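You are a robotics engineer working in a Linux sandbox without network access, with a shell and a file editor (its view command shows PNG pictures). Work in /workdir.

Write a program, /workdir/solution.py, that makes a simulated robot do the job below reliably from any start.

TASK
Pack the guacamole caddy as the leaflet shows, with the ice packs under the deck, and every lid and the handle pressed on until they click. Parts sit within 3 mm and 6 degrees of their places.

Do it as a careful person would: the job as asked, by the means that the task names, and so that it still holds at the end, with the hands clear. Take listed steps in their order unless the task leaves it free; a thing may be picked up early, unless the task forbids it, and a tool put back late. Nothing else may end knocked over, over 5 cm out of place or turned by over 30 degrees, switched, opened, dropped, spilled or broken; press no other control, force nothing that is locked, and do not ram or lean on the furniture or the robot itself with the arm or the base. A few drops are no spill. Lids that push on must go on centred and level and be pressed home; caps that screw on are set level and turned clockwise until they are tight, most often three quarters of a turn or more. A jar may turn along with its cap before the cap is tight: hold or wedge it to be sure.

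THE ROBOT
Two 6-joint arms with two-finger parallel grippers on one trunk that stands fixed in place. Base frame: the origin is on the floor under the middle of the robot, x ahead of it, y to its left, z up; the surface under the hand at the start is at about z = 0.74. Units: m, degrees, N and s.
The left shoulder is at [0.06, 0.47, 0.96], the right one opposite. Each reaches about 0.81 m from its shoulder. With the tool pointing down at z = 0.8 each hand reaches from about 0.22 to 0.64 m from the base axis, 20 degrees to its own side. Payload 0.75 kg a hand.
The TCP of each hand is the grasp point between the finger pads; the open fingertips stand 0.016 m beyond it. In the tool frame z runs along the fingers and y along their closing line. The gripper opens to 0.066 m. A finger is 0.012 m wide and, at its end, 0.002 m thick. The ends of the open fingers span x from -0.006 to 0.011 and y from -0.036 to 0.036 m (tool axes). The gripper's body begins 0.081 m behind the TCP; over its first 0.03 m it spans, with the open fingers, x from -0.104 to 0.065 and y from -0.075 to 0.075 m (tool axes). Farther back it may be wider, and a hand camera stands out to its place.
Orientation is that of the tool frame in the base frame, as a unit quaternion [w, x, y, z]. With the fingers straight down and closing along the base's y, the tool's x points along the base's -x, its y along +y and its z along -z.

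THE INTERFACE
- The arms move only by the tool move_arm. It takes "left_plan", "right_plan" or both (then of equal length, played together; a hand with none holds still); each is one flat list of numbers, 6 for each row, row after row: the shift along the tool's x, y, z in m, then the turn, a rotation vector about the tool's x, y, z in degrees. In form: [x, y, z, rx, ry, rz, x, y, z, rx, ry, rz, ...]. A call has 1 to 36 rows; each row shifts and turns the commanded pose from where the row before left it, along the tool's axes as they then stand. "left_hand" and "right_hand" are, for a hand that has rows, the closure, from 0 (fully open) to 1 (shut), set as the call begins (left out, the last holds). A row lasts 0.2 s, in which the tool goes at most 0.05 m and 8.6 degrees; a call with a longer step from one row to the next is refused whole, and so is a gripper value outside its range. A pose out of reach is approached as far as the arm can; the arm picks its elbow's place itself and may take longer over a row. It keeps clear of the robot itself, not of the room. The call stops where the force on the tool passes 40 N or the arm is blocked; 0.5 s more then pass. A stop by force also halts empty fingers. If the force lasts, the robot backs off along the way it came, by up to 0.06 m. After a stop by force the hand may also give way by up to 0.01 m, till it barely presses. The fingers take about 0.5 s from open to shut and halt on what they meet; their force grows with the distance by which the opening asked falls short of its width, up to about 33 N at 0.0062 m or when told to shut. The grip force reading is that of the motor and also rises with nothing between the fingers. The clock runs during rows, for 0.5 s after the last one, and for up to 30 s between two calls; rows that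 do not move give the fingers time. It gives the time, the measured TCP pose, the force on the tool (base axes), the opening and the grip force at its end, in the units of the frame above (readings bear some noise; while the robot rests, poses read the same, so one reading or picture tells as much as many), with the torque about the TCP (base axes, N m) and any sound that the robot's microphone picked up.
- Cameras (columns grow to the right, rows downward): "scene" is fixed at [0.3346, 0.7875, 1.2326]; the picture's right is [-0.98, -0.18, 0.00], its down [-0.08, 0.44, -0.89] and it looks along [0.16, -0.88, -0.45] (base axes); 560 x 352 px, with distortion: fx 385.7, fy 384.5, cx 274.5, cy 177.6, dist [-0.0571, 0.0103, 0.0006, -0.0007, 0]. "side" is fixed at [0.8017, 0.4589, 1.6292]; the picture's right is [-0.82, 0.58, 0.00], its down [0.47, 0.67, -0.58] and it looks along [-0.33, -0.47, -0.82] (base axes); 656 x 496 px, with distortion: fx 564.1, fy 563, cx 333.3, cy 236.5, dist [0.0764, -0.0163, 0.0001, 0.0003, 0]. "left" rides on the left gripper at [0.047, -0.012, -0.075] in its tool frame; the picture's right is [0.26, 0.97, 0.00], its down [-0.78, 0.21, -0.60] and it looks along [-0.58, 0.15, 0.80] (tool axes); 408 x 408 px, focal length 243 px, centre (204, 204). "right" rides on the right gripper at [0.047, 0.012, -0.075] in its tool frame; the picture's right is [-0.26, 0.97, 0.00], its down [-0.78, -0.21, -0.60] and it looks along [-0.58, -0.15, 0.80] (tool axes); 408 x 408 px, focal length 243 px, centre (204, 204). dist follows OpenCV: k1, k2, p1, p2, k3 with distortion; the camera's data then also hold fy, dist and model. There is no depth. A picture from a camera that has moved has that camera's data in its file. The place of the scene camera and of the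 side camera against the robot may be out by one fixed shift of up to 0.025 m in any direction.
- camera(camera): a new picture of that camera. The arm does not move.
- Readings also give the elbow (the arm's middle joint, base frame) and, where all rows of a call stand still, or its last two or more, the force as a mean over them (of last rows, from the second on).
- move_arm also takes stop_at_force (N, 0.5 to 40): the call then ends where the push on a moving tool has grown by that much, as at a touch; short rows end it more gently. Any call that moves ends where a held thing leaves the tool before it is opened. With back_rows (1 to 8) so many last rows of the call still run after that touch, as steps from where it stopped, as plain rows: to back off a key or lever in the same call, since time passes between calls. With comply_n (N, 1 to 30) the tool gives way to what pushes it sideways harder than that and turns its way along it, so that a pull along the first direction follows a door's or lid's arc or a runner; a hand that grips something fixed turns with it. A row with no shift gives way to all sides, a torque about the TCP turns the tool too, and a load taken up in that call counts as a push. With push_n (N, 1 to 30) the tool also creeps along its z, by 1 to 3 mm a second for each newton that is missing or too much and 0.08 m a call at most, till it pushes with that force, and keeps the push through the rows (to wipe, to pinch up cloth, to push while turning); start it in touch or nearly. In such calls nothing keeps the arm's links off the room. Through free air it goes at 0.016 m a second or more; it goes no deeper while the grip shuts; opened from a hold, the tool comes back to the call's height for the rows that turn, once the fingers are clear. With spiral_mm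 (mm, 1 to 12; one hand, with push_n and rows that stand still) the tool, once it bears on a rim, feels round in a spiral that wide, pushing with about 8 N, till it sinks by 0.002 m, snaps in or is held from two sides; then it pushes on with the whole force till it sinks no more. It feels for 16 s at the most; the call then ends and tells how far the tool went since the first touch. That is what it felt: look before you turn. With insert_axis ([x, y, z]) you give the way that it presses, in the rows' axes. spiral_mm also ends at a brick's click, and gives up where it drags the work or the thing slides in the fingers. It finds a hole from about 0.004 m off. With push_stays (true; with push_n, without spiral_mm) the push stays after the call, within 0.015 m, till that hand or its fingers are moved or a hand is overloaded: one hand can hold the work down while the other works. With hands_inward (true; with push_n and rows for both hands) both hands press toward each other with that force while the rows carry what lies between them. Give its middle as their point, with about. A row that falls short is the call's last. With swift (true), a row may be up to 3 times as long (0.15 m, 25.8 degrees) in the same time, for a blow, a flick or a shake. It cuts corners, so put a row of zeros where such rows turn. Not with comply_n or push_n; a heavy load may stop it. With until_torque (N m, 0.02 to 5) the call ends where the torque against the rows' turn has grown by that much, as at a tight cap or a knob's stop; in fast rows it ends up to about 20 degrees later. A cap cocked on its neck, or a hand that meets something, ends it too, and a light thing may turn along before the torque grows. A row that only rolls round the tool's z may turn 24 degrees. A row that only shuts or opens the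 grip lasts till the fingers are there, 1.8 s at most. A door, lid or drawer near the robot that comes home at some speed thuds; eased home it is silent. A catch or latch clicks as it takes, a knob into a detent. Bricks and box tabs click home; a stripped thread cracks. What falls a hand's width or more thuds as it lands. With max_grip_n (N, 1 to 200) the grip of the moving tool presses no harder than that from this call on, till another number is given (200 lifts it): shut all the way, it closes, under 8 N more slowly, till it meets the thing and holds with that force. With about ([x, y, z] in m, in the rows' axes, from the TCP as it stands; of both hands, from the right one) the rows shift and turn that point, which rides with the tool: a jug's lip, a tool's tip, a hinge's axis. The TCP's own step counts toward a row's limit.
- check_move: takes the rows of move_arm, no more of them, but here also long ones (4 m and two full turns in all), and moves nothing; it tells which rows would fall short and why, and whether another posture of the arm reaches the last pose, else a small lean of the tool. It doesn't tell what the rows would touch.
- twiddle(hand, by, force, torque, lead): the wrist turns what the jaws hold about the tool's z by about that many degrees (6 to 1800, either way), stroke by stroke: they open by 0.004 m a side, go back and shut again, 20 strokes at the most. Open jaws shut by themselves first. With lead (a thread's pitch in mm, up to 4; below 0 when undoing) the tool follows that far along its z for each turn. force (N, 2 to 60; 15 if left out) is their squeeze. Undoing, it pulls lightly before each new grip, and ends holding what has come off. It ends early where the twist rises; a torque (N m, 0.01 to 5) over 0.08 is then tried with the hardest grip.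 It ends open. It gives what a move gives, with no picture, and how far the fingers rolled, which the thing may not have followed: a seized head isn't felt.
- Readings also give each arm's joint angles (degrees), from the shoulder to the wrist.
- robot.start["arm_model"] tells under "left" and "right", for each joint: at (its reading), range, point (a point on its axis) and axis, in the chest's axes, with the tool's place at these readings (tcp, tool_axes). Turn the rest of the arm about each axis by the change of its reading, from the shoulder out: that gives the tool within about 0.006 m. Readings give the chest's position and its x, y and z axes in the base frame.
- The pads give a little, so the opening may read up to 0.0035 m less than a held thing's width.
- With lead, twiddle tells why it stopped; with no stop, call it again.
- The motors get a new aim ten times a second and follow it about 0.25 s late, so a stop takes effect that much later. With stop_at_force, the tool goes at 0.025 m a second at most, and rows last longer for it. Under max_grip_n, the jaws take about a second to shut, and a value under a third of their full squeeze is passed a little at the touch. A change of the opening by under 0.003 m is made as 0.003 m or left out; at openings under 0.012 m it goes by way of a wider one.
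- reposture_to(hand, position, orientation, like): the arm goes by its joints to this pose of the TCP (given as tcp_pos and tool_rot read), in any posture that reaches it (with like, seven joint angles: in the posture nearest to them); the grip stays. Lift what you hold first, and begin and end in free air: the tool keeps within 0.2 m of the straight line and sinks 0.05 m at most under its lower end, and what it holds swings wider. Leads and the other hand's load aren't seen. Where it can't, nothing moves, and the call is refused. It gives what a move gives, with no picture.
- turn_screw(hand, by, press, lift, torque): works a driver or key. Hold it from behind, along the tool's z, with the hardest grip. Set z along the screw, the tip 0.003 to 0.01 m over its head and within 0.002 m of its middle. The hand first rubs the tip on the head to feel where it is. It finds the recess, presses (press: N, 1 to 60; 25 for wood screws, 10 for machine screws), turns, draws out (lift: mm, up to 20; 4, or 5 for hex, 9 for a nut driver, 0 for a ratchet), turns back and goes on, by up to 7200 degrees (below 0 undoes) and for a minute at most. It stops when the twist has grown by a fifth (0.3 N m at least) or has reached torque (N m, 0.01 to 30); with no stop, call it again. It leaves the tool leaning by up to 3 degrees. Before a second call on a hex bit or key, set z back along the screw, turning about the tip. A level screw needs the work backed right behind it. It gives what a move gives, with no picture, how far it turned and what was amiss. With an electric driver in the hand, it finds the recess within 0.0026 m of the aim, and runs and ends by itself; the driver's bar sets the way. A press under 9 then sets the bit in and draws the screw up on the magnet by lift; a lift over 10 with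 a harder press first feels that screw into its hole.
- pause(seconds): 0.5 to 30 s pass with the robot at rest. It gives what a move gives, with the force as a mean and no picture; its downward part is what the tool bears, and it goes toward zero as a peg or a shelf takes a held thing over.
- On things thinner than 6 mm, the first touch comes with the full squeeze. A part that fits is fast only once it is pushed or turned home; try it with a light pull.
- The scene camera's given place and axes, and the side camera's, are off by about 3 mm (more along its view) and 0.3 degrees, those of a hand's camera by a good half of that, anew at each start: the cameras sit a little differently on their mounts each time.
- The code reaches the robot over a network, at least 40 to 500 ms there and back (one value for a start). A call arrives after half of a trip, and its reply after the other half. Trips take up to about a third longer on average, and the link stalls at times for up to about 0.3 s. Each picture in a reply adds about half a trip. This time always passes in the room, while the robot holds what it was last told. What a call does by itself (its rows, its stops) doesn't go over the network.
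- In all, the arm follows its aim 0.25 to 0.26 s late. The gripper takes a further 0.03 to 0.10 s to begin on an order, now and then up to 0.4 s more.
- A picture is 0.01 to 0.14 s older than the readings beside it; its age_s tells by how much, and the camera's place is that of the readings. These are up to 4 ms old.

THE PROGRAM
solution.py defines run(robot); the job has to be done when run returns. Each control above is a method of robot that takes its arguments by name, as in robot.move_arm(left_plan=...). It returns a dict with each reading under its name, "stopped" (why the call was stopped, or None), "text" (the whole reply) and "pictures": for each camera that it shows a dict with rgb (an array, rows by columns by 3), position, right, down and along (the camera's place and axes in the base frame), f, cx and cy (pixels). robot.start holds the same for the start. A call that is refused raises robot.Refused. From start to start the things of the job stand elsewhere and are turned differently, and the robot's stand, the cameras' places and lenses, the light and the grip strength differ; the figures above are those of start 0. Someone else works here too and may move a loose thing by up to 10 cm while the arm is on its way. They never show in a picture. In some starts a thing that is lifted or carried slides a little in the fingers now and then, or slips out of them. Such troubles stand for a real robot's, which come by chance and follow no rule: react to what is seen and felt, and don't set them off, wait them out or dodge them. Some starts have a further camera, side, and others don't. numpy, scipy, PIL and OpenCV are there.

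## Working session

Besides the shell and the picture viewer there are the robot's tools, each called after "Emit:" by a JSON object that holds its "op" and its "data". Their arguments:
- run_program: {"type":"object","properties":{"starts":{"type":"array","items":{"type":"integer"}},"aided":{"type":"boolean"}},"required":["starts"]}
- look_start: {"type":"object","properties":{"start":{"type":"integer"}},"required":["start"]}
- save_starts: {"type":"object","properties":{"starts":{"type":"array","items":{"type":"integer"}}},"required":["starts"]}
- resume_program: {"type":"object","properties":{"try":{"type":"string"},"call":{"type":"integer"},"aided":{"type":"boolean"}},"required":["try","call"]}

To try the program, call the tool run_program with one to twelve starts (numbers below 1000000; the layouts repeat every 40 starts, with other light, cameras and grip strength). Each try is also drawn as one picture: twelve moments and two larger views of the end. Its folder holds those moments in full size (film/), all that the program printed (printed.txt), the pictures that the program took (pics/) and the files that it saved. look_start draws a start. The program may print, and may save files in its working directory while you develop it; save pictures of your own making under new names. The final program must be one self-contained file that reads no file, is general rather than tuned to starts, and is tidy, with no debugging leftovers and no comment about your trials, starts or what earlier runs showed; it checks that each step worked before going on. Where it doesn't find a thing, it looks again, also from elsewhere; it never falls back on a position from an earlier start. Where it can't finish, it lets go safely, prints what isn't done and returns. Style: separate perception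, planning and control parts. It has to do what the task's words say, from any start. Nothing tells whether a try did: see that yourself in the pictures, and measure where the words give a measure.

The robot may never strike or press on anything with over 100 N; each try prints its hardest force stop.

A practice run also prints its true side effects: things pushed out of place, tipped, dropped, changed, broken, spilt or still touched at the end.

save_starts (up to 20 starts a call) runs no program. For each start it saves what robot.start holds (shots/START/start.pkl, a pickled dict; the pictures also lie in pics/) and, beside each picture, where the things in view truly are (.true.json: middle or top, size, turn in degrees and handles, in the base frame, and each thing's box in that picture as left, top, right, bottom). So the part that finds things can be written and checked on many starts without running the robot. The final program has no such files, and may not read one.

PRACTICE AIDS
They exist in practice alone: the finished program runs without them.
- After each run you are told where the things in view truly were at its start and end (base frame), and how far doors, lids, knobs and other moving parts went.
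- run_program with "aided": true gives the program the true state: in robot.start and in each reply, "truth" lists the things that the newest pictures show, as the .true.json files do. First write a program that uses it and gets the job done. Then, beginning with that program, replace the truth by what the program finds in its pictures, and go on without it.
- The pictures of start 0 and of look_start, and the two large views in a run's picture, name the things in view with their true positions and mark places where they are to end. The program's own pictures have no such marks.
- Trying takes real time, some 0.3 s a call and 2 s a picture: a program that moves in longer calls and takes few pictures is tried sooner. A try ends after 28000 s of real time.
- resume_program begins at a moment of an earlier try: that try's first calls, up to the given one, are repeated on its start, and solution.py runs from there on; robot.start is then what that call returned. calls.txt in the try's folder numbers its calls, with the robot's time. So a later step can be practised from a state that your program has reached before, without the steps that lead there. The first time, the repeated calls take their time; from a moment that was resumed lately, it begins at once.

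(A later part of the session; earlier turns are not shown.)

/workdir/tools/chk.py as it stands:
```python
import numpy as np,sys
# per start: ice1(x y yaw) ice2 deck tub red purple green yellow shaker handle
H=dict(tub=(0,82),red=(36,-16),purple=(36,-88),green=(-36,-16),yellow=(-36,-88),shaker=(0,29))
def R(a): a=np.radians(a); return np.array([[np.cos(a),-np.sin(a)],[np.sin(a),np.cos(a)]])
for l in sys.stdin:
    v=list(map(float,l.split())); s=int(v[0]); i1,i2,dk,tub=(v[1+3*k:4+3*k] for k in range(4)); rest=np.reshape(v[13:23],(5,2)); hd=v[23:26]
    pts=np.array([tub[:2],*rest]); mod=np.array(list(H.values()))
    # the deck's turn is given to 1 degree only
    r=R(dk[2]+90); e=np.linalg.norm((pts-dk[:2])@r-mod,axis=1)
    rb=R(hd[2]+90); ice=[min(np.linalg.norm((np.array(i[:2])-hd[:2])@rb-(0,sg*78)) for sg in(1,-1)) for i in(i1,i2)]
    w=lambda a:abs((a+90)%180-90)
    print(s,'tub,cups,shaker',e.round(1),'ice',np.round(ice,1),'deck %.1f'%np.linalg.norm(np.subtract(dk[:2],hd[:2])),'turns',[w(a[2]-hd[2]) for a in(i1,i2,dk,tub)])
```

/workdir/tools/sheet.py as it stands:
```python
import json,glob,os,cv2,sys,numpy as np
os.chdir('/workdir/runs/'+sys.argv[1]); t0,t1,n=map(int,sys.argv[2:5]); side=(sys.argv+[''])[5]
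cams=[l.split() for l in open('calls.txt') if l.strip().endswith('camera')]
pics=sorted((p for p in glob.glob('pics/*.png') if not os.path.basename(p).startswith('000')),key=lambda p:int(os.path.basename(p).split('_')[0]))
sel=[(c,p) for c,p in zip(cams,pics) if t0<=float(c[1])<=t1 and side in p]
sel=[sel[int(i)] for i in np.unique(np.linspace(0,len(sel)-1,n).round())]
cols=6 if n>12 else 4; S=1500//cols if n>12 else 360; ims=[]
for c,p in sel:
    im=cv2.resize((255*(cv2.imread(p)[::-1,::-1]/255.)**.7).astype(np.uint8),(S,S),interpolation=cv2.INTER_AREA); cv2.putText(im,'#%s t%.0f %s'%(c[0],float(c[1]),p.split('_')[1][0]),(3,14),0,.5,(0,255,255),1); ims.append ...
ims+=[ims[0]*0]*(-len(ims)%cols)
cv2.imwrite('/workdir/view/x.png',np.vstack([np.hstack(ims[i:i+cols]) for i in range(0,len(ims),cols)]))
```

Emit:
{"op": "run_program", "data": {"starts": [156,157,158,159,160,161,162,163,164,165,166,167]}}

```text
start 156: the program ran to its end; ended at 1329 s after 649 calls; force stops 0; side effects: none; picture: runs/051_start156/film.png
truly, at the start (base frame, m): blue ice pack middle [0.469, 0.312, 0.761], turned -51.0 degrees; blue ice pack middle [0.458, 0.119, 0.761], turned -124.0 degrees; white cup deck middle [0.65, 0.195, 0.765], turned -90.0 degrees; guacamole tub middle [0.437, -0.053, 0.777], turned -176.0 degrees; red tomato cup middle [0.63, -0.305, 0.777], turned -90.0 degrees; purple onion cup middle [0.712, -0.305, 0.777], turned -90.0 degrees; green cilantro cup middle [0.63, -0.39, 0.777], turned -90.0 degrees; yellow corn cup middle [0.712, -0.39, 0.777], turned -90.0 degrees; orange chili shaker middle [0.59, -0.455, 0.8], turned -90.0 degrees; green tub cover middle [0.412, -0.199, 0.761], turned -5.0 degrees; white cup lid middle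 [0.546, -0.305, 0.764], turned -90.0 degrees; white cup lid middle [0.546, -0.392, 0.764], turned -90.0 degrees; white cup lid middle [0.459, -0.305, 0.764], turned -90.0 degrees; white cup lid middle [0.459, -0.392, 0.764], turned -90.0 degrees; carrying handle middle [0.59, -0.508, 0.825], turned 0.0 degrees; long walnut board middle [0.59, -0.1, 0.758], turned -90.0 degrees
truly, at the end (base frame, m): blue ice pack middle [0.519, -0.061, 0.765], turned 110.0 degrees; blue ice pack middle [0.573, -0.205, 0.765], turned 110.0 degrees; white cup deck middle [0.545, -0.134, 0.8], turned -70.0 degrees; guacamole tub middle [0.517, -0.058, 0.803], turned 110.0 degrees; red tomato cup middle [0.584, -0.137, 0.803], turned -55.0 degrees; purple onion cup middle [0.61, -0.205, 0.803], turned -82.0 degrees; green cilantro cup middle [0.516, -0.162, 0.803], turned -65.0 degrees; yellow corn cup middle [0.541, -0.23, 0.803], turned -70.0 degrees; orange chili shaker middle [0.535, -0.107, 0.804], turned 36.0 degrees; green tub cover middle [0.517, -0.058, 0.834], turned 110.0 degrees; white cup lid middle [0.516, -0.162, 0.834], turned 7.0 degrees; white cup lid middle [0.541, -0.23, 0.834], turned -55.0 degrees; white cup lid middle [0.584, -0.137, 0.834], turned -129.0 degrees; white cup lid middle [0.61, -0.205, 0.834], turned -39.0 degrees; carrying handle middle [0.545, -0.133, 0.855], turned 110.0 degrees; red tape gun middle [0.424, 0.569, 0.769], turned 10.0 degrees
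The caddy is packed.

start 157: the program ran to its end; ended at 1234 s after 598 calls; force stops 0; side effects: none; picture: runs/051_start157/film.png
truly, at the start (base frame, m): blue ice pack middle [0.493, 0.31, 0.761], turned 75.0 degrees; blue ice pack middle [0.439, 0.173, 0.761], turned 123.0 degrees; white cup deck middle [0.65, 0.195, 0.765], turned -90.0 degrees; guacamole tub middle [0.472, -0.022, 0.777], turned 0.0 degrees; red tomato cup middle [0.63, -0.305, 0.777], turned -90.0 degrees; purple onion cup middle [0.724, -0.315, 0.777], turned -76.0 degrees; green cilantro cup middle [0.63, -0.39, 0.777], turned -90.0 degrees; yellow corn cup middle [0.708, -0.427, 0.777], turned 20.0 degrees; orange chili shaker middle [0.59, -0.455, 0.8], turned -90.0 degrees; green tub cover middle [0.449, -0.166, 0.764], turned 99.0 degrees; white cup lid middle [0.546, -0.305, 0.764], turned -90.0 degrees; white cup lid middle [0.546, -0.392, 0.764], turned -90.0 degrees; white cup lid middle [0.459, -0.305, 0.764], turned -90.0 degrees; white cup lid middle [0.464, -0.426, 0.764], turned -134.0 degrees; carrying handle middle [0.59, -0.508, 0.825], turned 0.0 degrees; teal caddy base middle [0.62, -0.1, 0.78], turned -90.0 degrees
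truly, at the end (base frame, m): blue ice pack middle [0.479, -0.052, 0.765], turned -63.0 degrees; blue ice pack middle [0.549, -0.19, 0.765], turned -63.0 degrees; white cup deck middle [0.515, -0.121, 0.8], turned -63.0 degrees; guacamole tub middle [0.478, -0.048, 0.803], turned -63.0 degrees; red tomato cup middle [0.554, -0.119, 0.803], turned -63.0 degrees; purple onion cup middle [0.587, -0.183, 0.803], turned -96.0 degrees; green cilantro cup middle [0.489, -0.151, 0.803], turned -65.0 degrees; yellow corn cup middle [0.522, -0.215, 0.803], turned 34.0 degrees; orange chili shaker middle [0.502, -0.096, 0.804], turned 42.0 degrees; green tub cover middle [0.478, -0.048, 0.834], turned -63.0 degrees; white cup lid middle [0.489, -0.151, 0.834], turned -22.0 degrees; white cup lid middle [0.522, -0.215, 0.834], turned -44.0 degrees; white cup lid middle [0.554, -0.119, 0.834], turned -76.0 degrees; white cup lid middle [0.587, -0.183, 0.834], turned -31.0 degrees; carrying handle middle [0.514, -0.12, 0.855], turned 117.0 degrees; red tape gun middle [0.424, 0.569, 0.769], turned 10.0 degrees
Trying again: the handle left the fingers
The caddy is packed.

start 158: the program ran to its end; ended at 1218 s after 619 calls; force stops 0; side effects: none; picture: runs/051_start158/film.png
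truly, at the start (base frame, m): blue ice pack middle [0.48, 0.321, 0.761], turned -112.0 degrees; blue ice pack middle [0.5, 0.12, 0.761], turned 0.0 degrees; white cup deck middle [0.65, 0.195, 0.765], turned -90.0 degrees; guacamole tub middle [0.427, -0.016, 0.777], turned -163.0 degrees; red tomato cup middle [0.63, -0.305, 0.777], turned -90.0 degrees; purple onion cup middle [0.724, -0.303, 0.777], turned -141.0 degrees; green cilantro cup middle [0.63, -0.39, 0.777], turned -90.0 degrees; yellow corn cup middle [0.729, -0.431, 0.777], turned -146.0 degrees; orange chili shaker middle [0.59, -0.455, 0.8], turned -90.0 degrees; green tub cover middle [0.458, -0.15, 0.764], turned -89.0 degrees; white cup lid middle [0.546, -0.305, 0.764], turned -90.0 degrees; white cup lid middle [0.546, -0.392, 0.764], turned -90.0 degrees; white cup lid middle [0.459, -0.305, 0.764], turned -90.0 degrees; white cup lid middle [0.415, -0.426, 0.761], turned 20.0 degrees; carrying handle middle [0.59, -0.508, 0.825], turned 0.0 degrees; long walnut board middle [0.59, -0.1, 0.758], turned -90.0 degrees
truly, at the end (base frame, m): blue ice pack middle [0.542, -0.194, 0.765], turned 107.0 degrees; blue ice pack middle [0.496, -0.047, 0.765], turned -73.0 degrees; white cup deck middle [0.519, -0.12, 0.8], turned -73.0 degrees; guacamole tub middle [0.494, -0.042, 0.803], turned 107.0 degrees; red tomato cup middle [0.559, -0.125, 0.803], turned -73.0 degrees; purple onion cup middle [0.58, -0.193, 0.803], turned -155.0 degrees; green cilantro cup middle [0.489, -0.146, 0.803], turned -74.0 degrees; yellow corn cup middle [0.511, -0.215, 0.803], turned -144.0 degrees; orange chili shaker middle [0.51, -0.092, 0.804], turned 32.0 degrees; green tub cover middle [0.494, -0.042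, 0.834], turned 107.0 degrees; white cup lid middle [0.489, -0.146, 0.834], turned -146.0 degrees; white cup lid middle [0.511, -0.215, 0.834], turned -43.0 degrees; white cup lid middle [0.58, -0.193, 0.834], turned -88.0 degrees; white cup lid middle [0.559, -0.125, 0.834], turned -84.0 degrees; carrying handle middle [0.518, -0.121, 0.855], turned 107.0 degrees; red tape gun middle [0.424, 0.569, 0.769], turned 10.0 degrees
The caddy is packed.

start 159: the program ran to its end; ended at 1137 s after 630 calls; force stops 0; side effects: none; picture: runs/051_start159/film.png
truly, at the start (base frame, m): blue ice pack middle [0.404, 0.257, 0.757], turned -157.0 degrees; blue ice pack middle [0.466, 0.114, 0.761], turned -31.0 degrees; white cup deck middle [0.65, 0.195, 0.765], turned -90.0 degrees; guacamole tub middle [0.41, -0.022, 0.775], turned -85.0 degrees; red tomato cup middle [0.637, -0.297, 0.777], turned -157.0 degrees; purple onion cup middle [0.712, -0.305, 0.777], turned -90.0 degrees; green cilantro cup middle [0.63, -0.39, 0.777], turned -90.0 degrees; yellow corn cup middle [0.734, -0.421, 0.777], turned -37.0 degrees; orange chili shaker middle [0.59, -0.455, 0.8], turned -90.0 degrees; green tub cover middle [0.467, -0.144, 0.764], turned 35.0 degrees; white cup lid middle [0.546, -0.305, 0.764], turned -90.0 degrees; white cup lid middle [0.546, -0.392, 0.764], turned -90.0 degrees; white cup lid middle [0.459, -0.305, 0.764], turned -90.0 degrees; white cup lid middle [0.459, -0.392, 0.764], turned -90.0 degrees; carrying handle middle [0.59, -0.508, 0.825], turned 0.0 degrees; long walnut board middle [0.59, -0.1, 0.758], turned -90.0 degrees
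truly, at the end (base frame, m): blue ice pack middle [0.547, -0.186, 0.765], turned 119.0 degrees; blue ice pack middle [0.472, -0.051, 0.765], turned -61.0 degrees; white cup deck middle [0.511, -0.117, 0.8], turned -61.0 degrees; guacamole tub middle [0.471, -0.045, 0.803], turned -61.0 degrees; red tomato cup middle [0.55, -0.113, 0.803], turned -126.0 degrees; purple onion cup middle [0.585, -0.176, 0.803], turned -75.0 degrees; green cilantro cup middle [0.488, -0.148, 0.803], turned -60.0 degrees; yellow corn cup middle [0.523, -0.211, 0.803], turned 54.0 degrees; orange chili shaker middle [0.496, -0.092, 0.804], turned 42.0 degrees; green tub cover middle [0.471, -0.045, 0.834], turned 119.0 degrees; white cup lid middle [0.488, -0.148, 0.834], turned -19.0 degrees; white cup lid middle [0.523, -0.211, 0.834], turned -43.0 degrees; white cup lid middle [0.55, -0.113, 0.834], turned -75.0 degrees; white cup lid middle [0.585, -0.176, 0.834], turned -75.0 degrees; carrying handle middle [0.51, -0.118, 0.855], turned 119.0 degrees
The caddy is packed.

start 160: the program ran to its end; ended at 1416 s after 653 calls; force stops 0; side effects: none; picture: runs/051_start160/film.png
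truly, at the start (base frame, m): blue ice pack middle [0.489, 0.295, 0.761], turned -26.0 degrees; blue ice pack middle [0.465, 0.118, 0.761], turned -20.0 degrees; white cup deck middle [0.65, 0.195, 0.765], turned -90.0 degrees; guacamole tub middle [0.459, -0.057, 0.777], turned 67.0 degrees; red tomato cup middle [0.63, -0.305, 0.777], turned -90.0 degrees; purple onion cup middle [0.712, -0.305, 0.777], turned -90.0 degrees; green cilantro cup middle [0.648, -0.418, 0.777], turned 2.0 degrees; yellow corn cup middle [0.712, -0.39, 0.777], turned -90.0 degrees; orange chili shaker middle [0.59, -0.455, 0.8], turned -90.0 degrees; green tub cover middle [0.472, -0.178, 0.764], turned 0.0 degrees; white cup lid middle [0.546, -0.305, 0.764], turned -90.0 degrees; white cup lid middle [0.546, -0.392, 0.764], turned -90.0 degrees; white cup lid middle [0.416, -0.299, 0.761], turned 38.0 degrees; white cup lid middle [0.414, -0.433, 0.761], turned -99.0 degrees; carrying handle middle [0.59, -0.508, 0.825], turned 0.0 degrees; long walnut board middle [0.59, -0.1, 0.758], turned -90.0 degrees
truly, at the end (base frame, m): blue ice pack middle [0.491, -0.056, 0.765], turned 107.0 degrees; blue ice pack middle [0.536, -0.204, 0.765], turned -73.0 degrees; white cup deck middle [0.514, -0.129, 0.8], turned -73.0 degrees; guacamole tub middle [0.489, -0.05, 0.803], turned 107.0 degrees; red tomato cup middle [0.552, -0.134, 0.803], turned -73.0 degrees; purple onion cup middle [0.573, -0.202, 0.803], turned -42.0 degrees; green cilantro cup middle [0.484, -0.154, 0.803], turned 80.0 degrees; yellow corn cup middle [0.505, -0.224, 0.803], turned -100.0 degrees; orange chili shaker middle [0.505, -0.102, 0.804], turned 46.0 degrees; green tub cover middle [0.489, -0.05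, 0.834], turned 107.0 degrees; white cup lid middle [0.484, -0.154, 0.834], turned -148.0 degrees; white cup lid middle [0.505, -0.224, 0.834], turned -43.0 degrees; white cup lid middle [0.573, -0.202, 0.834], turned -126.0 degrees; white cup lid middle [0.552, -0.134, 0.834], turned 18.0 degrees; carrying handle middle [0.513, -0.13, 0.855], turned 107.0 degrees; red tape gun middle [0.424, 0.569, 0.769], turned 10.0 degrees
The caddy is packed.

start 161: the program ran to its end; ended at 1423 s after 712 calls; force stops 0; side effects: none; picture: runs/051_start161/film.png
truly, at the start (base frame, m): blue ice pack middle [0.463, 0.254, 0.761], turned 162.0 degrees; blue ice pack middle [0.439, 0.142, 0.761], turned -88.0 degrees; white cup deck middle [0.65, 0.195, 0.765], turned -90.0 degrees; guacamole tub middle [0.441, 0.035, 0.777], turned 4.0 degrees; red tomato cup middle [0.63, -0.305, 0.777], turned -90.0 degrees; purple onion cup middle [0.712, -0.305, 0.777], turned -90.0 degrees; green cilantro cup middle [0.63, -0.39, 0.777], turned -90.0 degrees; yellow corn cup middle [0.712, -0.39, 0.777], turned -90.0 degrees; orange chili shaker middle [0.59, -0.455, 0.8], turned -90.0 degrees; green tub cover middle [0.472, -0.178, 0.764], turned 0.0 degrees; white cup lid middle [0.546, -0.305, 0.764], turned -90.0 degrees; white cup lid middle [0.546, -0.392, 0.764], turned -90.0 degrees; white cup lid middle [0.459, -0.305, 0.764], turned -90.0 degrees; white cup lid middle [0.459, -0.392, 0.764], turned -90.0 degrees; carrying handle middle [0.59, -0.508, 0.825], turned 0.0 degrees; long walnut board middle [0.59, -0.1, 0.758], turned -90.0 degrees
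truly, at the end (base frame, m): blue ice pack middle [0.475, -0.056, 0.765], turned 118.0 degrees; blue ice pack middle [0.546, -0.194, 0.765], turned 119.0 degrees; white cup deck middle [0.511, -0.124, 0.8], turned -62.0 degrees; guacamole tub middle [0.472, -0.051, 0.803], turned -62.0 degrees; red tomato cup middle [0.55, -0.121, 0.803], turned -62.0 degrees; purple onion cup middle [0.583, -0.186, 0.803], turned -107.0 degrees; green cilantro cup middle [0.486, -0.156, 0.803], turned -62.0 degrees; yellow corn cup middle [0.52, -0.219, 0.803], turned -16.0 degrees; orange chili shaker middle [0.496, -0.099, 0.804], turned 42.0 degrees; green tub cover middle [0.472, -0.051, 0.834], turned -62.0 degrees; white cup lid middle [0.52, -0.219, 0.834], turned -23.0 degrees; white cup lid middle [0.486, -0.156, 0.834], turned -32.0 degrees; white cup lid middle [0.583, -0.186, 0.834], turned -93.0 degrees; white cup lid middle [0.55, -0.121, 0.834], turned -62.0 degrees; carrying handle middle [0.51, -0.125, 0.855], turned 118.0 degrees
Trying again: the deck left the fingers
The caddy is packed.

start 162: the program ran to its end; ended at 1344 s after 622 calls; force stops 0; side effects: none; picture: runs/051_start162/film.png
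truly, at the start (base frame, m): blue ice pack middle [0.445, 0.336, 0.76], turned -104.0 degrees; blue ice pack middle [0.417, 0.12, 0.76], turned -103.0 degrees; white cup deck middle [0.65, 0.195, 0.765], turned -90.0 degrees; guacamole tub middle [0.478, -0.054, 0.777], turned 12.0 degrees; red tomato cup middle [0.63, -0.305, 0.777], turned -90.0 degrees; purple onion cup middle [0.712, -0.305, 0.777], turned -90.0 degrees; green cilantro cup middle [0.647, -0.373, 0.777], turned 92.0 degrees; yellow corn cup middle [0.712, -0.39, 0.777], turned -90.0 degrees; orange chili shaker middle [0.59, -0.455, 0.8], turned -90.0 degrees; green tub cover middle [0.413, -0.207, 0.762], turned 119.0 degrees; white cup lid middle [0.546, -0.305, 0.764], turned -90.0 degrees; white cup lid middle [0.546, -0.392, 0.764], turned -90.0 degrees; white cup lid middle [0.459, -0.305, 0.764], turned -90.0 degrees; white cup lid middle [0.454, -0.414, 0.764], turned 127.0 degrees; carrying handle middle [0.59, -0.508, 0.825], turned 0.0 degrees; long walnut board middle [0.59, -0.1, 0.758], turned -90.0 degrees
truly, at the end (base frame, m): blue ice pack middle [0.495, -0.044, 0.765], turned 109.0 degrees; blue ice pack middle [0.545, -0.191, 0.765], turned 109.0 degrees; white cup deck middle [0.519, -0.117, 0.8], turned -71.0 degrees; guacamole tub middle [0.493, -0.039, 0.803], turned -71.0 degrees; red tomato cup middle [0.558, -0.121, 0.803], turned -109.0 degrees; purple onion cup middle [0.582, -0.189, 0.803], turned -72.0 degrees; green cilantro cup middle [0.491, -0.145, 0.803], turned 112.0 degrees; yellow corn cup middle [0.514, -0.212, 0.803], turned -58.0 degrees; orange chili shaker middle [0.511, -0.089, 0.804], turned 49.0 degrees; green tub cover middle [0.493,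 -0.039, 0.834], turned 109.0 degrees; white cup lid middle [0.514, -0.212, 0.834], turned -146.0 degrees; white cup lid middle [0.491, -0.145, 0.834], turned -26.0 degrees; white cup lid middle [0.582, -0.189, 0.834], turned -87.0 degrees; white cup lid middle [0.558, -0.121, 0.834], turned -168.0 degrees; carrying handle middle [0.519, -0.118, 0.855], turned 109.0 degrees; red tape gun middle [0.424, 0.569, 0.769], turned 10.0 degrees
Trying again: the tub is not where it was
The caddy is packed.

start 163: the program ran to its end; ended at 1662 s after 883 calls; force stops 0; side effects: none; picture: runs/051_start163/film.png
truly, at the start (base frame, m): blue ice pack middle [0.519, 0.405, 0.757], turned 12.0 degrees; blue ice pack middle [0.5, 0.17, 0.761], turned 0.0 degrees; white cup deck middle [0.65, 0.245, 0.765], turned -90.0 degrees; guacamole tub middle [0.472, 0.028, 0.777], turned 0.0 degrees; red tomato cup middle [0.63, -0.255, 0.777], turned -90.0 degrees; purple onion cup middle [0.712, -0.255, 0.777], turned -90.0 degrees; green cilantro cup middle [0.63, -0.34, 0.777], turned -90.0 degrees; yellow corn cup middle [0.701, -0.345, 0.777], turned -25.0 degrees; orange chili shaker middle [0.59, -0.405, 0.8], turned -90.0 degrees; green tub cover middle [0.441, -0.12, 0.764], turned -123.0 degrees; white cup lid middle [0.546, -0.255, 0.764], turned -90.0 degrees; white cup lid middle [0.546, -0.342, 0.764], turned -90.0 degrees; white cup lid middle [0.459, -0.255, 0.764], turned -90.0 degrees; white cup lid middle [0.46, -0.377, 0.764], turned -163.0 degrees; carrying handle middle [0.59, -0.458, 0.825], turned 0.0 degrees; long walnut board middle [0.59, -0.05, 0.758], turned -90.0 degrees
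truly, at the end (base frame, m): blue ice pack middle [0.477, -0.009, 0.765], turned -61.0 degrees; blue ice pack middle [0.551, -0.144, 0.765], turned -61.0 degrees; white cup deck middle [0.512, -0.077, 0.8], turned -61.0 degrees; guacamole tub middle [0.473, -0.005, 0.803], turned 118.0 degrees; red tomato cup middle [0.551, -0.074, 0.803], turned -76.0 degrees; purple onion cup middle [0.587, -0.137, 0.803], turned -50.0 degrees; green cilantro cup middle [0.488, -0.108, 0.803], turned -61.0 degrees; yellow corn cup middle [0.524, -0.172, 0.803], turned -3.0 degrees; orange chili shaker middle [0.498, -0.051, 0.804], turned 44.0 degrees; green tub cover middle [0.473, -0.005, 0.834], turned 119.0 degrees; white cup lid middle [0.524, -0.172, 0.834], turned -1.0 degrees; white cup lid middle [0.488, -0.108, 0.834], turned -31.0 degrees; white cup lid middle [0.551, -0.074, 0.834], turned -122.0 degrees; white cup lid middle [0.587, -0.137, 0.834], turned -55.0 degrees; carrying handle middle [0.513, -0.077, 0.855], turned 119.0 degrees; red tape gun middle [0.424, 0.619, 0.769], turned 10.0 degrees
Trying again: the ice has moved
Trying again: the tub left the fingers
Trying again: the green left the fingers
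The caddy is packed.

start 164: the program ran to its end; ended at 1248 s after 688 calls; force stops 0; side effects: none; picture: runs/051_start164/film.png
truly, at the start (base frame, m): blue ice pack middle [0.426, 0.312, 0.761], turned -46.0 degrees; blue ice pack middle [0.436, 0.166, 0.761], turned 170.0 degrees; white cup deck middle [0.65, 0.245, 0.765], turned -90.0 degrees; guacamole tub middle [0.472, 0.028, 0.777], turned 0.0 degrees; red tomato cup middle [0.63, -0.255, 0.777], turned -90.0 degrees; purple onion cup middle [0.712, -0.255, 0.777], turned -90.0 degrees; green cilantro cup middle [0.63, -0.34, 0.777], turned -90.0 degrees; yellow corn cup middle [0.728, -0.38, 0.777], turned -174.0 degrees; orange chili shaker middle [0.59, -0.405, 0.8], turned -90.0 degrees; green tub cover middle [0.436, -0.096, 0.764], turned -63.0 degrees; white cup lid middle [0.546, -0.255, 0.764], turned -90.0 degrees; white cup lid middle [0.546, -0.342, 0.764], turned -90.0 degrees; white cup lid middle [0.428, -0.215, 0.764], turned -108.0 degrees; white cup lid middle [0.439, -0.342, 0.764], turned -120.0 degrees; carrying handle middle [0.59, -0.458, 0.825], turned 0.0 degrees; long walnut board middle [0.59, -0.05, 0.758], turned -90.0 degrees
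truly, at the end (base frame, m): blue ice pack middle [0.555, -0.141, 0.765], turned 119.0 degrees; blue ice pack middle [0.479, -0.005, 0.765], turned 119.0 degrees; white cup deck middle [0.518, -0.073, 0.8], turned -61.0 degrees; guacamole tub middle [0.479, 0.0, 0.803], turned -61.0 degrees; red tomato cup middle [0.556, -0.069, 0.803], turned -103.0 degrees; purple onion cup middle [0.592, -0.133, 0.803], turned -48.0 degrees; green cilantro cup middle [0.494, -0.104, 0.803], turned -59.0 degrees; yellow corn cup middle [0.529, -0.167, 0.803], turned 156.0 degrees; orange chili shaker middle [0.505, -0.047, 0.804], turned 45.0 degrees; green tub cover middle [0.479, 0.0, 0.834], turned 119.0 degrees; white cup lid middle [0.494, -0.104, 0.834], turned -150.0 degrees; white cup lid middle [0.529, -0.167, 0.834], turned -46.0 degrees; white cup lid middle [0.556, -0.069, 0.834], turned -91.0 degrees; white cup lid middle [0.592, -0.133, 0.834], turned -60.0 degrees; carrying handle middle [0.517, -0.073, 0.855], turned 119.0 degrees
The caddy is packed.

start 165: the program ran to its end; ended at 1158 s after 660 calls; force stops 0; side effects: none; picture: runs/051_start165/film.png
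truly, at the start (base frame, m): blue ice pack middle [0.409, 0.351, 0.758], turned 30.0 degrees; blue ice pack middle [0.496, 0.213, 0.761], turned -138.0 degrees; white cup deck middle [0.65, 0.245, 0.765], turned -90.0 degrees; guacamole tub middle [0.459, -0.027, 0.777], turned 71.0 degrees; red tomato cup middle [0.63, -0.255, 0.777], turned -90.0 degrees; purple onion cup middle [0.712, -0.255, 0.777], turned -90.0 degrees; green cilantro cup middle [0.63, -0.34, 0.777], turned -90.0 degrees; yellow corn cup middle [0.712, -0.34, 0.777], turned -90.0 degrees; orange chili shaker middle [0.59, -0.405, 0.8], turned -90.0 degrees; green tub cover middle [0.443, -0.13, 0.764], turned -102.0 degrees; white cup lid middle [0.531, -0.262, 0.764], turned 20.0 degrees; white cup lid middle [0.546, -0.342, 0.764], turned -90.0 degrees; white cup lid middle [0.418, -0.27, 0.762], turned 172.0 degrees; white cup lid middle [0.459, -0.342, 0.764], turned -90.0 degrees; carrying handle middle [0.59, -0.458, 0.825], turned 0.0 degrees; long walnut board middle [0.59, -0.05, 0.758], turned -90.0 degrees
truly, at the end (base frame, m): blue ice pack middle [0.541, -0.157, 0.765], turned -73.0 degrees; blue ice pack middle [0.496, -0.009, 0.765], turned 106.0 degrees; white cup deck middle [0.52, -0.083, 0.8], turned -73.0 degrees; guacamole tub middle [0.496, -0.004, 0.803], turned -73.0 degrees; red tomato cup middle [0.558, -0.089, 0.803], turned -87.0 degrees; purple onion cup middle [0.58, -0.157, 0.803], turned -103.0 degrees; green cilantro cup middle [0.49, -0.108, 0.803], turned -58.0 degrees; yellow corn cup middle [0.51, -0.178, 0.803], turned -119.0 degrees; orange chili shaker middle [0.511, -0.056, 0.804], turned 47.0 degrees; green tub cover middle [0.496, -0.004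, 0.834], turned 106.0 degrees; white cup lid middle [0.49, -0.108, 0.834], turned -25.0 degrees; white cup lid middle [0.51, -0.178, 0.834], turned -44.0 degrees; white cup lid middle [0.558, -0.089, 0.834], turned 38.0 degrees; white cup lid middle [0.58, -0.157, 0.834], turned -72.0 degrees; carrying handle middle [0.519, -0.083, 0.855], turned 107.0 degrees; red tape gun middle [0.424, 0.619, 0.769], turned 10.0 degrees
The caddy is packed.

start 166: the program ran to its end; ended at 1264 s after 697 calls; force stops 0; side effects: none; picture: runs/051_start166/film.png
truly, at the start (base frame, m): blue ice pack middle [0.492, 0.324, 0.761], turned 105.0 degrees; blue ice pack middle [0.447, 0.127, 0.761], turned 157.0 degrees; white cup deck middle [0.65, 0.195, 0.765], turned -90.0 degrees; guacamole tub middle [0.427, -0.016, 0.777], turned 145.0 degrees; red tomato cup middle [0.652, -0.305, 0.777], turned 99.0 degrees; purple onion cup middle [0.731, -0.302, 0.777], turned 83.0 degrees; green cilantro cup middle [0.63, -0.39, 0.777], turned -90.0 degrees; yellow corn cup middle [0.728, -0.377, 0.777], turned 66.0 degrees; orange chili shaker middle [0.59, -0.455, 0.8], turned -90.0 degrees; green tub cover middle [0.472, -0.178, 0.764], turned 0.0 degrees; white cup lid middle [0.546, -0.305, 0.764], turned -90.0 degrees; white cup lid middle [0.531, -0.435, 0.764], turned 14.0 degrees; white cup lid middle [0.459, -0.305, 0.764], turned -90.0 degrees; white cup lid middle [0.451, -0.427, 0.764], turned -97.0 degrees; carrying handle middle [0.59, -0.508, 0.825], turned 0.0 degrees; long walnut board middle [0.59, -0.1, 0.758], turned -90.0 degrees
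truly, at the end (base frame, m): blue ice pack middle [0.482, -0.05, 0.765], turned -63.0 degrees; blue ice pack middle [0.551, -0.188, 0.765], turned 117.0 degrees; white cup deck middle [0.516, -0.118, 0.8], turned -63.0 degrees; guacamole tub middle [0.48, -0.044, 0.803], turned 117.0 degrees; red tomato cup middle [0.556, -0.116, 0.803], turned 127.0 degrees; purple onion cup middle [0.588, -0.181, 0.803], turned 81.0 degrees; green cilantro cup middle [0.492, -0.148, 0.803], turned -65.0 degrees; yellow corn cup middle [0.524, -0.213, 0.803], turned 139.0 degrees; orange chili shaker middle [0.503, -0.092, 0.805], turned 41.0 degrees; green tub cover middle [0.48, -0.044, 0.834], turned 117.0 degrees; white cup lid middle [0.524, -0.213, 0.834], turned -32.0 degrees; white cup lid middle [0.492, -0.148, 0.834], turned 131.0 degrees; white cup lid middle [0.588, -0.181, 0.834], turned -92.0 degrees; white cup lid middle [0.556, -0.116, 0.834], turned 23.0 degrees; carrying handle middle [0.516, -0.119, 0.855], turned 117.0 degrees; red tape gun middle [0.424, 0.569, 0.769], turned 10.0 degrees
The caddy is packed.

start 167: the program ran to its end; ended at 1195 s after 685 calls; force stops 0; side effects: none; picture: runs/051_start167/film.png
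truly, at the start (base frame, m): blue ice pack middle [0.494, 0.282, 0.761], turned -66.0 degrees; blue ice pack middle [0.5, 0.12, 0.761], turned 0.0 degrees; white cup deck middle [0.65, 0.195, 0.765], turned -90.0 degrees; guacamole tub middle [0.429, -0.021, 0.777], turned -75.0 degrees; red tomato cup middle [0.63, -0.305, 0.777], turned -90.0 degrees; purple onion cup middle [0.712, -0.305, 0.777], turned -90.0 degrees; green cilantro cup middle [0.63, -0.39, 0.777], turned -90.0 degrees; yellow corn cup middle [0.712, -0.39, 0.777], turned -90.0 degrees; orange chili shaker middle [0.59, -0.455, 0.8], turned -90.0 degrees; green tub cover middle [0.438, -0.142, 0.764], turned 41.0 degrees; white cup lid middle [0.546, -0.305, 0.764], turned -90.0 degrees; white cup lid middle [0.546, -0.392, 0.764], turned -90.0 degrees; white cup lid middle [0.459, -0.305, 0.764], turned -90.0 degrees; white cup lid middle [0.42, -0.423, 0.763], turned -58.0 degrees; carrying handle middle [0.59, -0.508, 0.825], turned 0.0 degrees; long walnut board middle [0.59, -0.1, 0.758], turned -90.0 degrees
truly, at the end (base frame, m): blue ice pack middle [0.537, -0.198, 0.765], turned 108.0 degrees; blue ice pack middle [0.488, -0.051, 0.765], turned -74.0 degrees; white cup deck middle [0.513, -0.124, 0.8], turned -72.0 degrees; guacamole tub middle [0.488, -0.045, 0.803], turned -72.0 degrees; red tomato cup middle [0.552, -0.128, 0.803], turned -67.0 degrees; purple onion cup middle [0.574, -0.197, 0.803], turned -70.0 degrees; green cilantro cup middle [0.484, -0.15, 0.803], turned -71.0 degrees; yellow corn cup middle [0.506, -0.218, 0.803], turned -11.0 degrees; orange chili shaker middle [0.503, -0.097, 0.804], turned 31.0 degrees; green tub cover middle [0.488, -0.045,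 0.834], turned 108.0 degrees; white cup lid middle [0.484, -0.15, 0.834], turned -146.0 degrees; white cup lid middle [0.506, -0.218, 0.834], turned -41.0 degrees; white cup lid middle [0.574, -0.197, 0.834], turned -101.0 degrees; white cup lid middle [0.552, -0.128, 0.834], turned 174.0 degrees; carrying handle middle [0.512, -0.125, 0.855], turned 108.0 degrees
Trying again: the ice left the fingers
Trying again: the ice has moved
The caddy is packed.
```

```bash
cd /workdir && python tools/chk.py <<'EOF'
156 519 -61 110 573 -205 110 545 -134 -70 517 -58 110 584 -137 610 -205 516 -162 541 -230 535 -107 545 -133 110
157 479 -52 -63 549 -190 -63 515 -121 -63 478 -48 -63 554 -119 587 -183 489 -151 522 -215 502 -96 514 -120 117
158 542 -194 107 496 -47 -73 519 -120 -73 494 -42 107 559 -125 580 -193 489 -146 511 -215 510 -92 518 -121 107
159 547 -186 119 472 -51 -61 511 -117 -61 471 -45 -61 550 -113 585 -176 488 -148 523 -211 496 -92 510 -118 119
160 491 -56 107 536 -204 -73 514 -129 -73 489 -50 107 552 -134 573 -202 484 -154 505 -224 505 -102 513 -130 107
161 475 -56 118 546 -194 119 511 -124 -62 472 -51 -62 550 -121 583 -186 486 -156 520 -219 496 -99 510 -125 118
162 495 -44 109 545 -191 109 519 -117 -71 493 -39 -71 558 -121 582 -189 491 -145 514 -212 511 -89 519 -118 109
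163 477 -9 -61 551 -144 -61 512 -77 -61 473 -5 118 551 -74 587 -137 488 -108 524 -172 498 -51 513 -77 119
164 555 -141 119 479 -5 119 518 -73 -61 479 0 -61 556 -69 592 -133 494 -104 529 -167 505 -47 517 -73 119
165 541 -157 -73 496 -9 106 520 -83 -73 496 -4 -73 558 -89 580 -157 490 -108 510 -178 511 -56 519 -83 107
166 482 -50 -63 551 -188 117 516 -118 -63 480 -44 117 556 -116 588 -181 492 -148 524 -213 503 -92 516 -119 117
167 537 -198 108 488 -51 -74 513 -124 -72 488 -45 -72 552 -128 574 -197 484 -150 506 -218 503 -97 512 -125 108
EOF
echo "tries with a part leaving the fingers:"; grep -l "left the fingers" runs/0{49,50,51}_*/printed.txt | wc -l; cat runs/0{49,50,51}_*/printed.txt | grep -c "left the fingers"; grep -l "deck sticks\|place for the deck" runs/0{49,50,51}_*/printed.txt; grep -l "is packed" runs/0{49,50,51}_*/printed.txt | wc -l; cmp solution.py runs/051_start167/solution.py && echo same; cd tools && python sheet.py 051_start167 1040 1200 12
```

```text
156 tub,cups,shaker [1.1 0.4 1.2 0.9 1.  0.3] ice [1.5 1.9] deck 1.0 turns [0.0, 0.0, 0.0, 0.0]
157 tub,cups,shaker [0.2 0.4 0.1 1.3 1.2 0.9] ice [1.6 0.6] deck 1.4 turns [0.0, 0.0, 0.0, 0.0]
158 tub,cups,shaker [1.1 0.9 1.1 0.3 0.8 0.6] ice [2. 1.] deck 1.4 turns [0.0, 0.0, 0.0, 0.0]
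159 tub,cups,shaker [0.4 0.6 0.5 0.9 0.9 1. ] ice [0.8 1.2] deck 1.4 turns [0.0, 0.0, 0.0, 0.0]
160 tub,cups,shaker [1.2 1.1 1.3 0.9 0.4 0.9] ice [1.  0.6] deck 1.4 turns [0.0, 0.0, 0.0, 0.0]
161 tub,cups,shaker [0.8 0.4 1.6 1.2 0.7 1.5] ice [1.6 0.6] deck 1.4 turns [0.0, 1.0, 0.0, 0.0]
162 tub,cups,shaker [0.8 0.6 0.6 1.4 0.4 1.6] ice [1.4 1. ] deck 1.0 turns [0.0, 0.0, 0.0, 0.0]
163 tub,cups,shaker [0.8 0.5 1.  0.5 1.  0.6] ice [1.8 1.2] deck 1.0 turns [0.0, 0.0, 0.0, 1.0]
164 tub,cups,shaker [1.5 1.4 0.5 0.5 0.5 1.2] ice [0.3 0.3] deck 1.0 turns [0.0, 0.0, 0.0, 0.0]
165 tub,cups,shaker [0.6 1.6 0.4 0.9 1.3 0.9] ice [1.  0.6] deck 1.0 turns [0.0, 1.0, 0.0, 0.0]
166 tub,cups,shaker [1.5 0.7 0.9 1.  0.3 0.2] ice [1.5 0.6] deck 1.0 turns [0.0, 0.0, 0.0, 0.0]
167 tub,cups,shaker [1.1 0.2 0.6 0.5 0.8 1.2] ice [1.5 0.2] deck 1.4 turns [0.0, 2.0, 0.0, 0.0]
tries with a part leaving the fingers:
14
24
runs/049_start139/printed.txt
runs/050_start151/printed.txt
runs/050_start153/printed.txt
36
same
```

View /workdir/view/x.png

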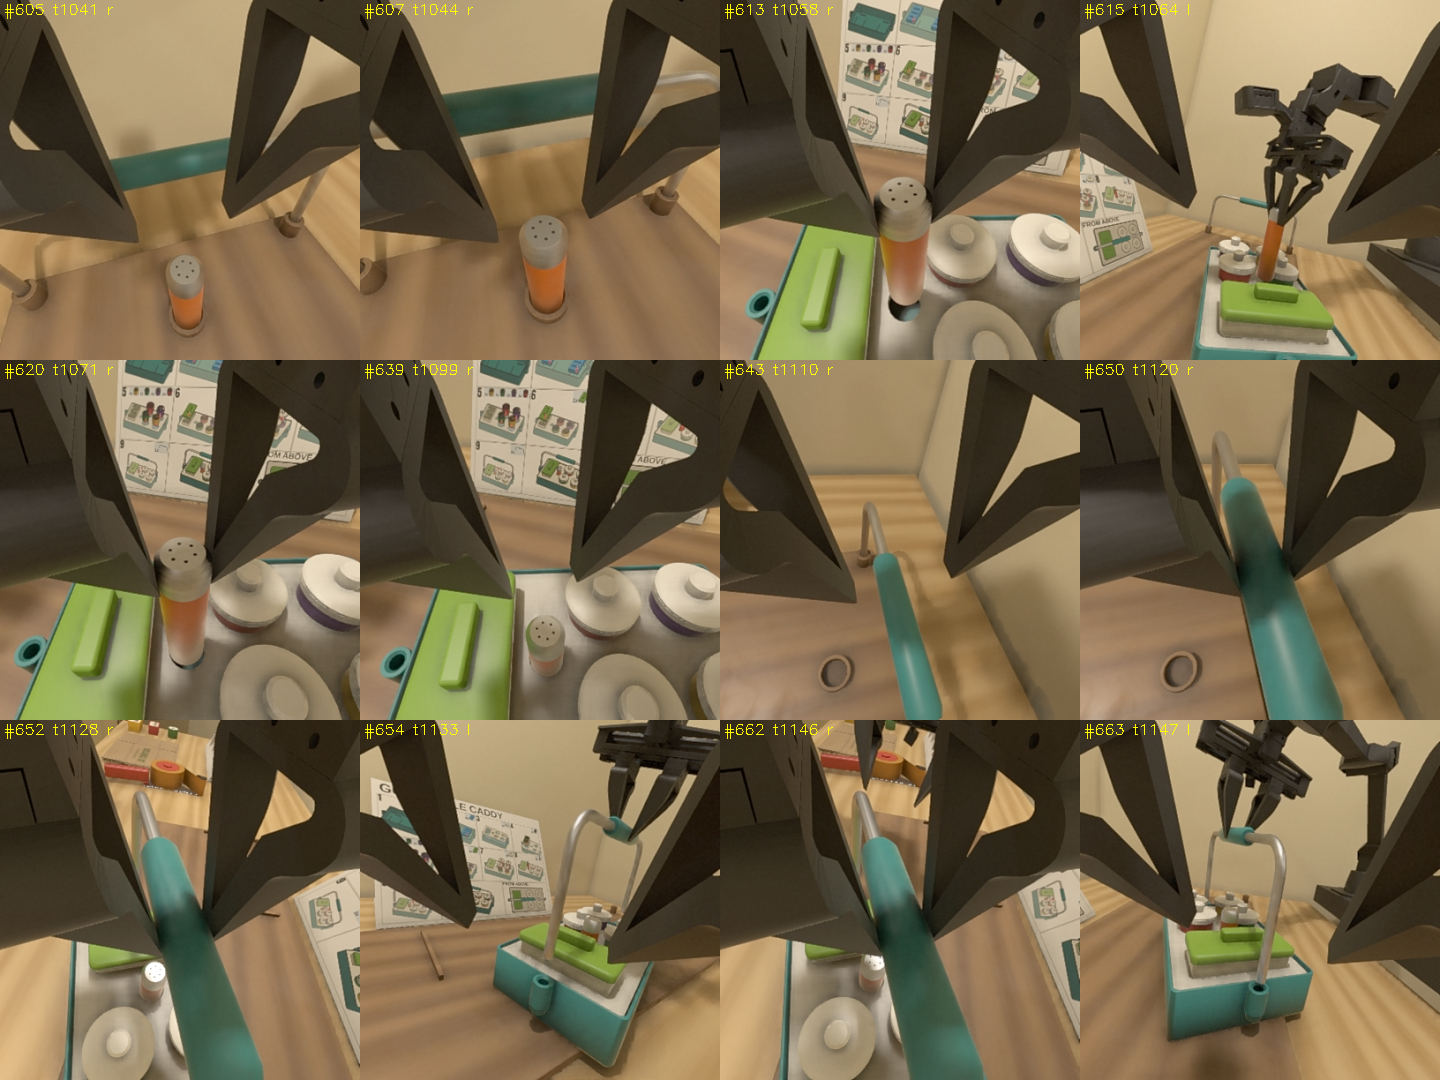

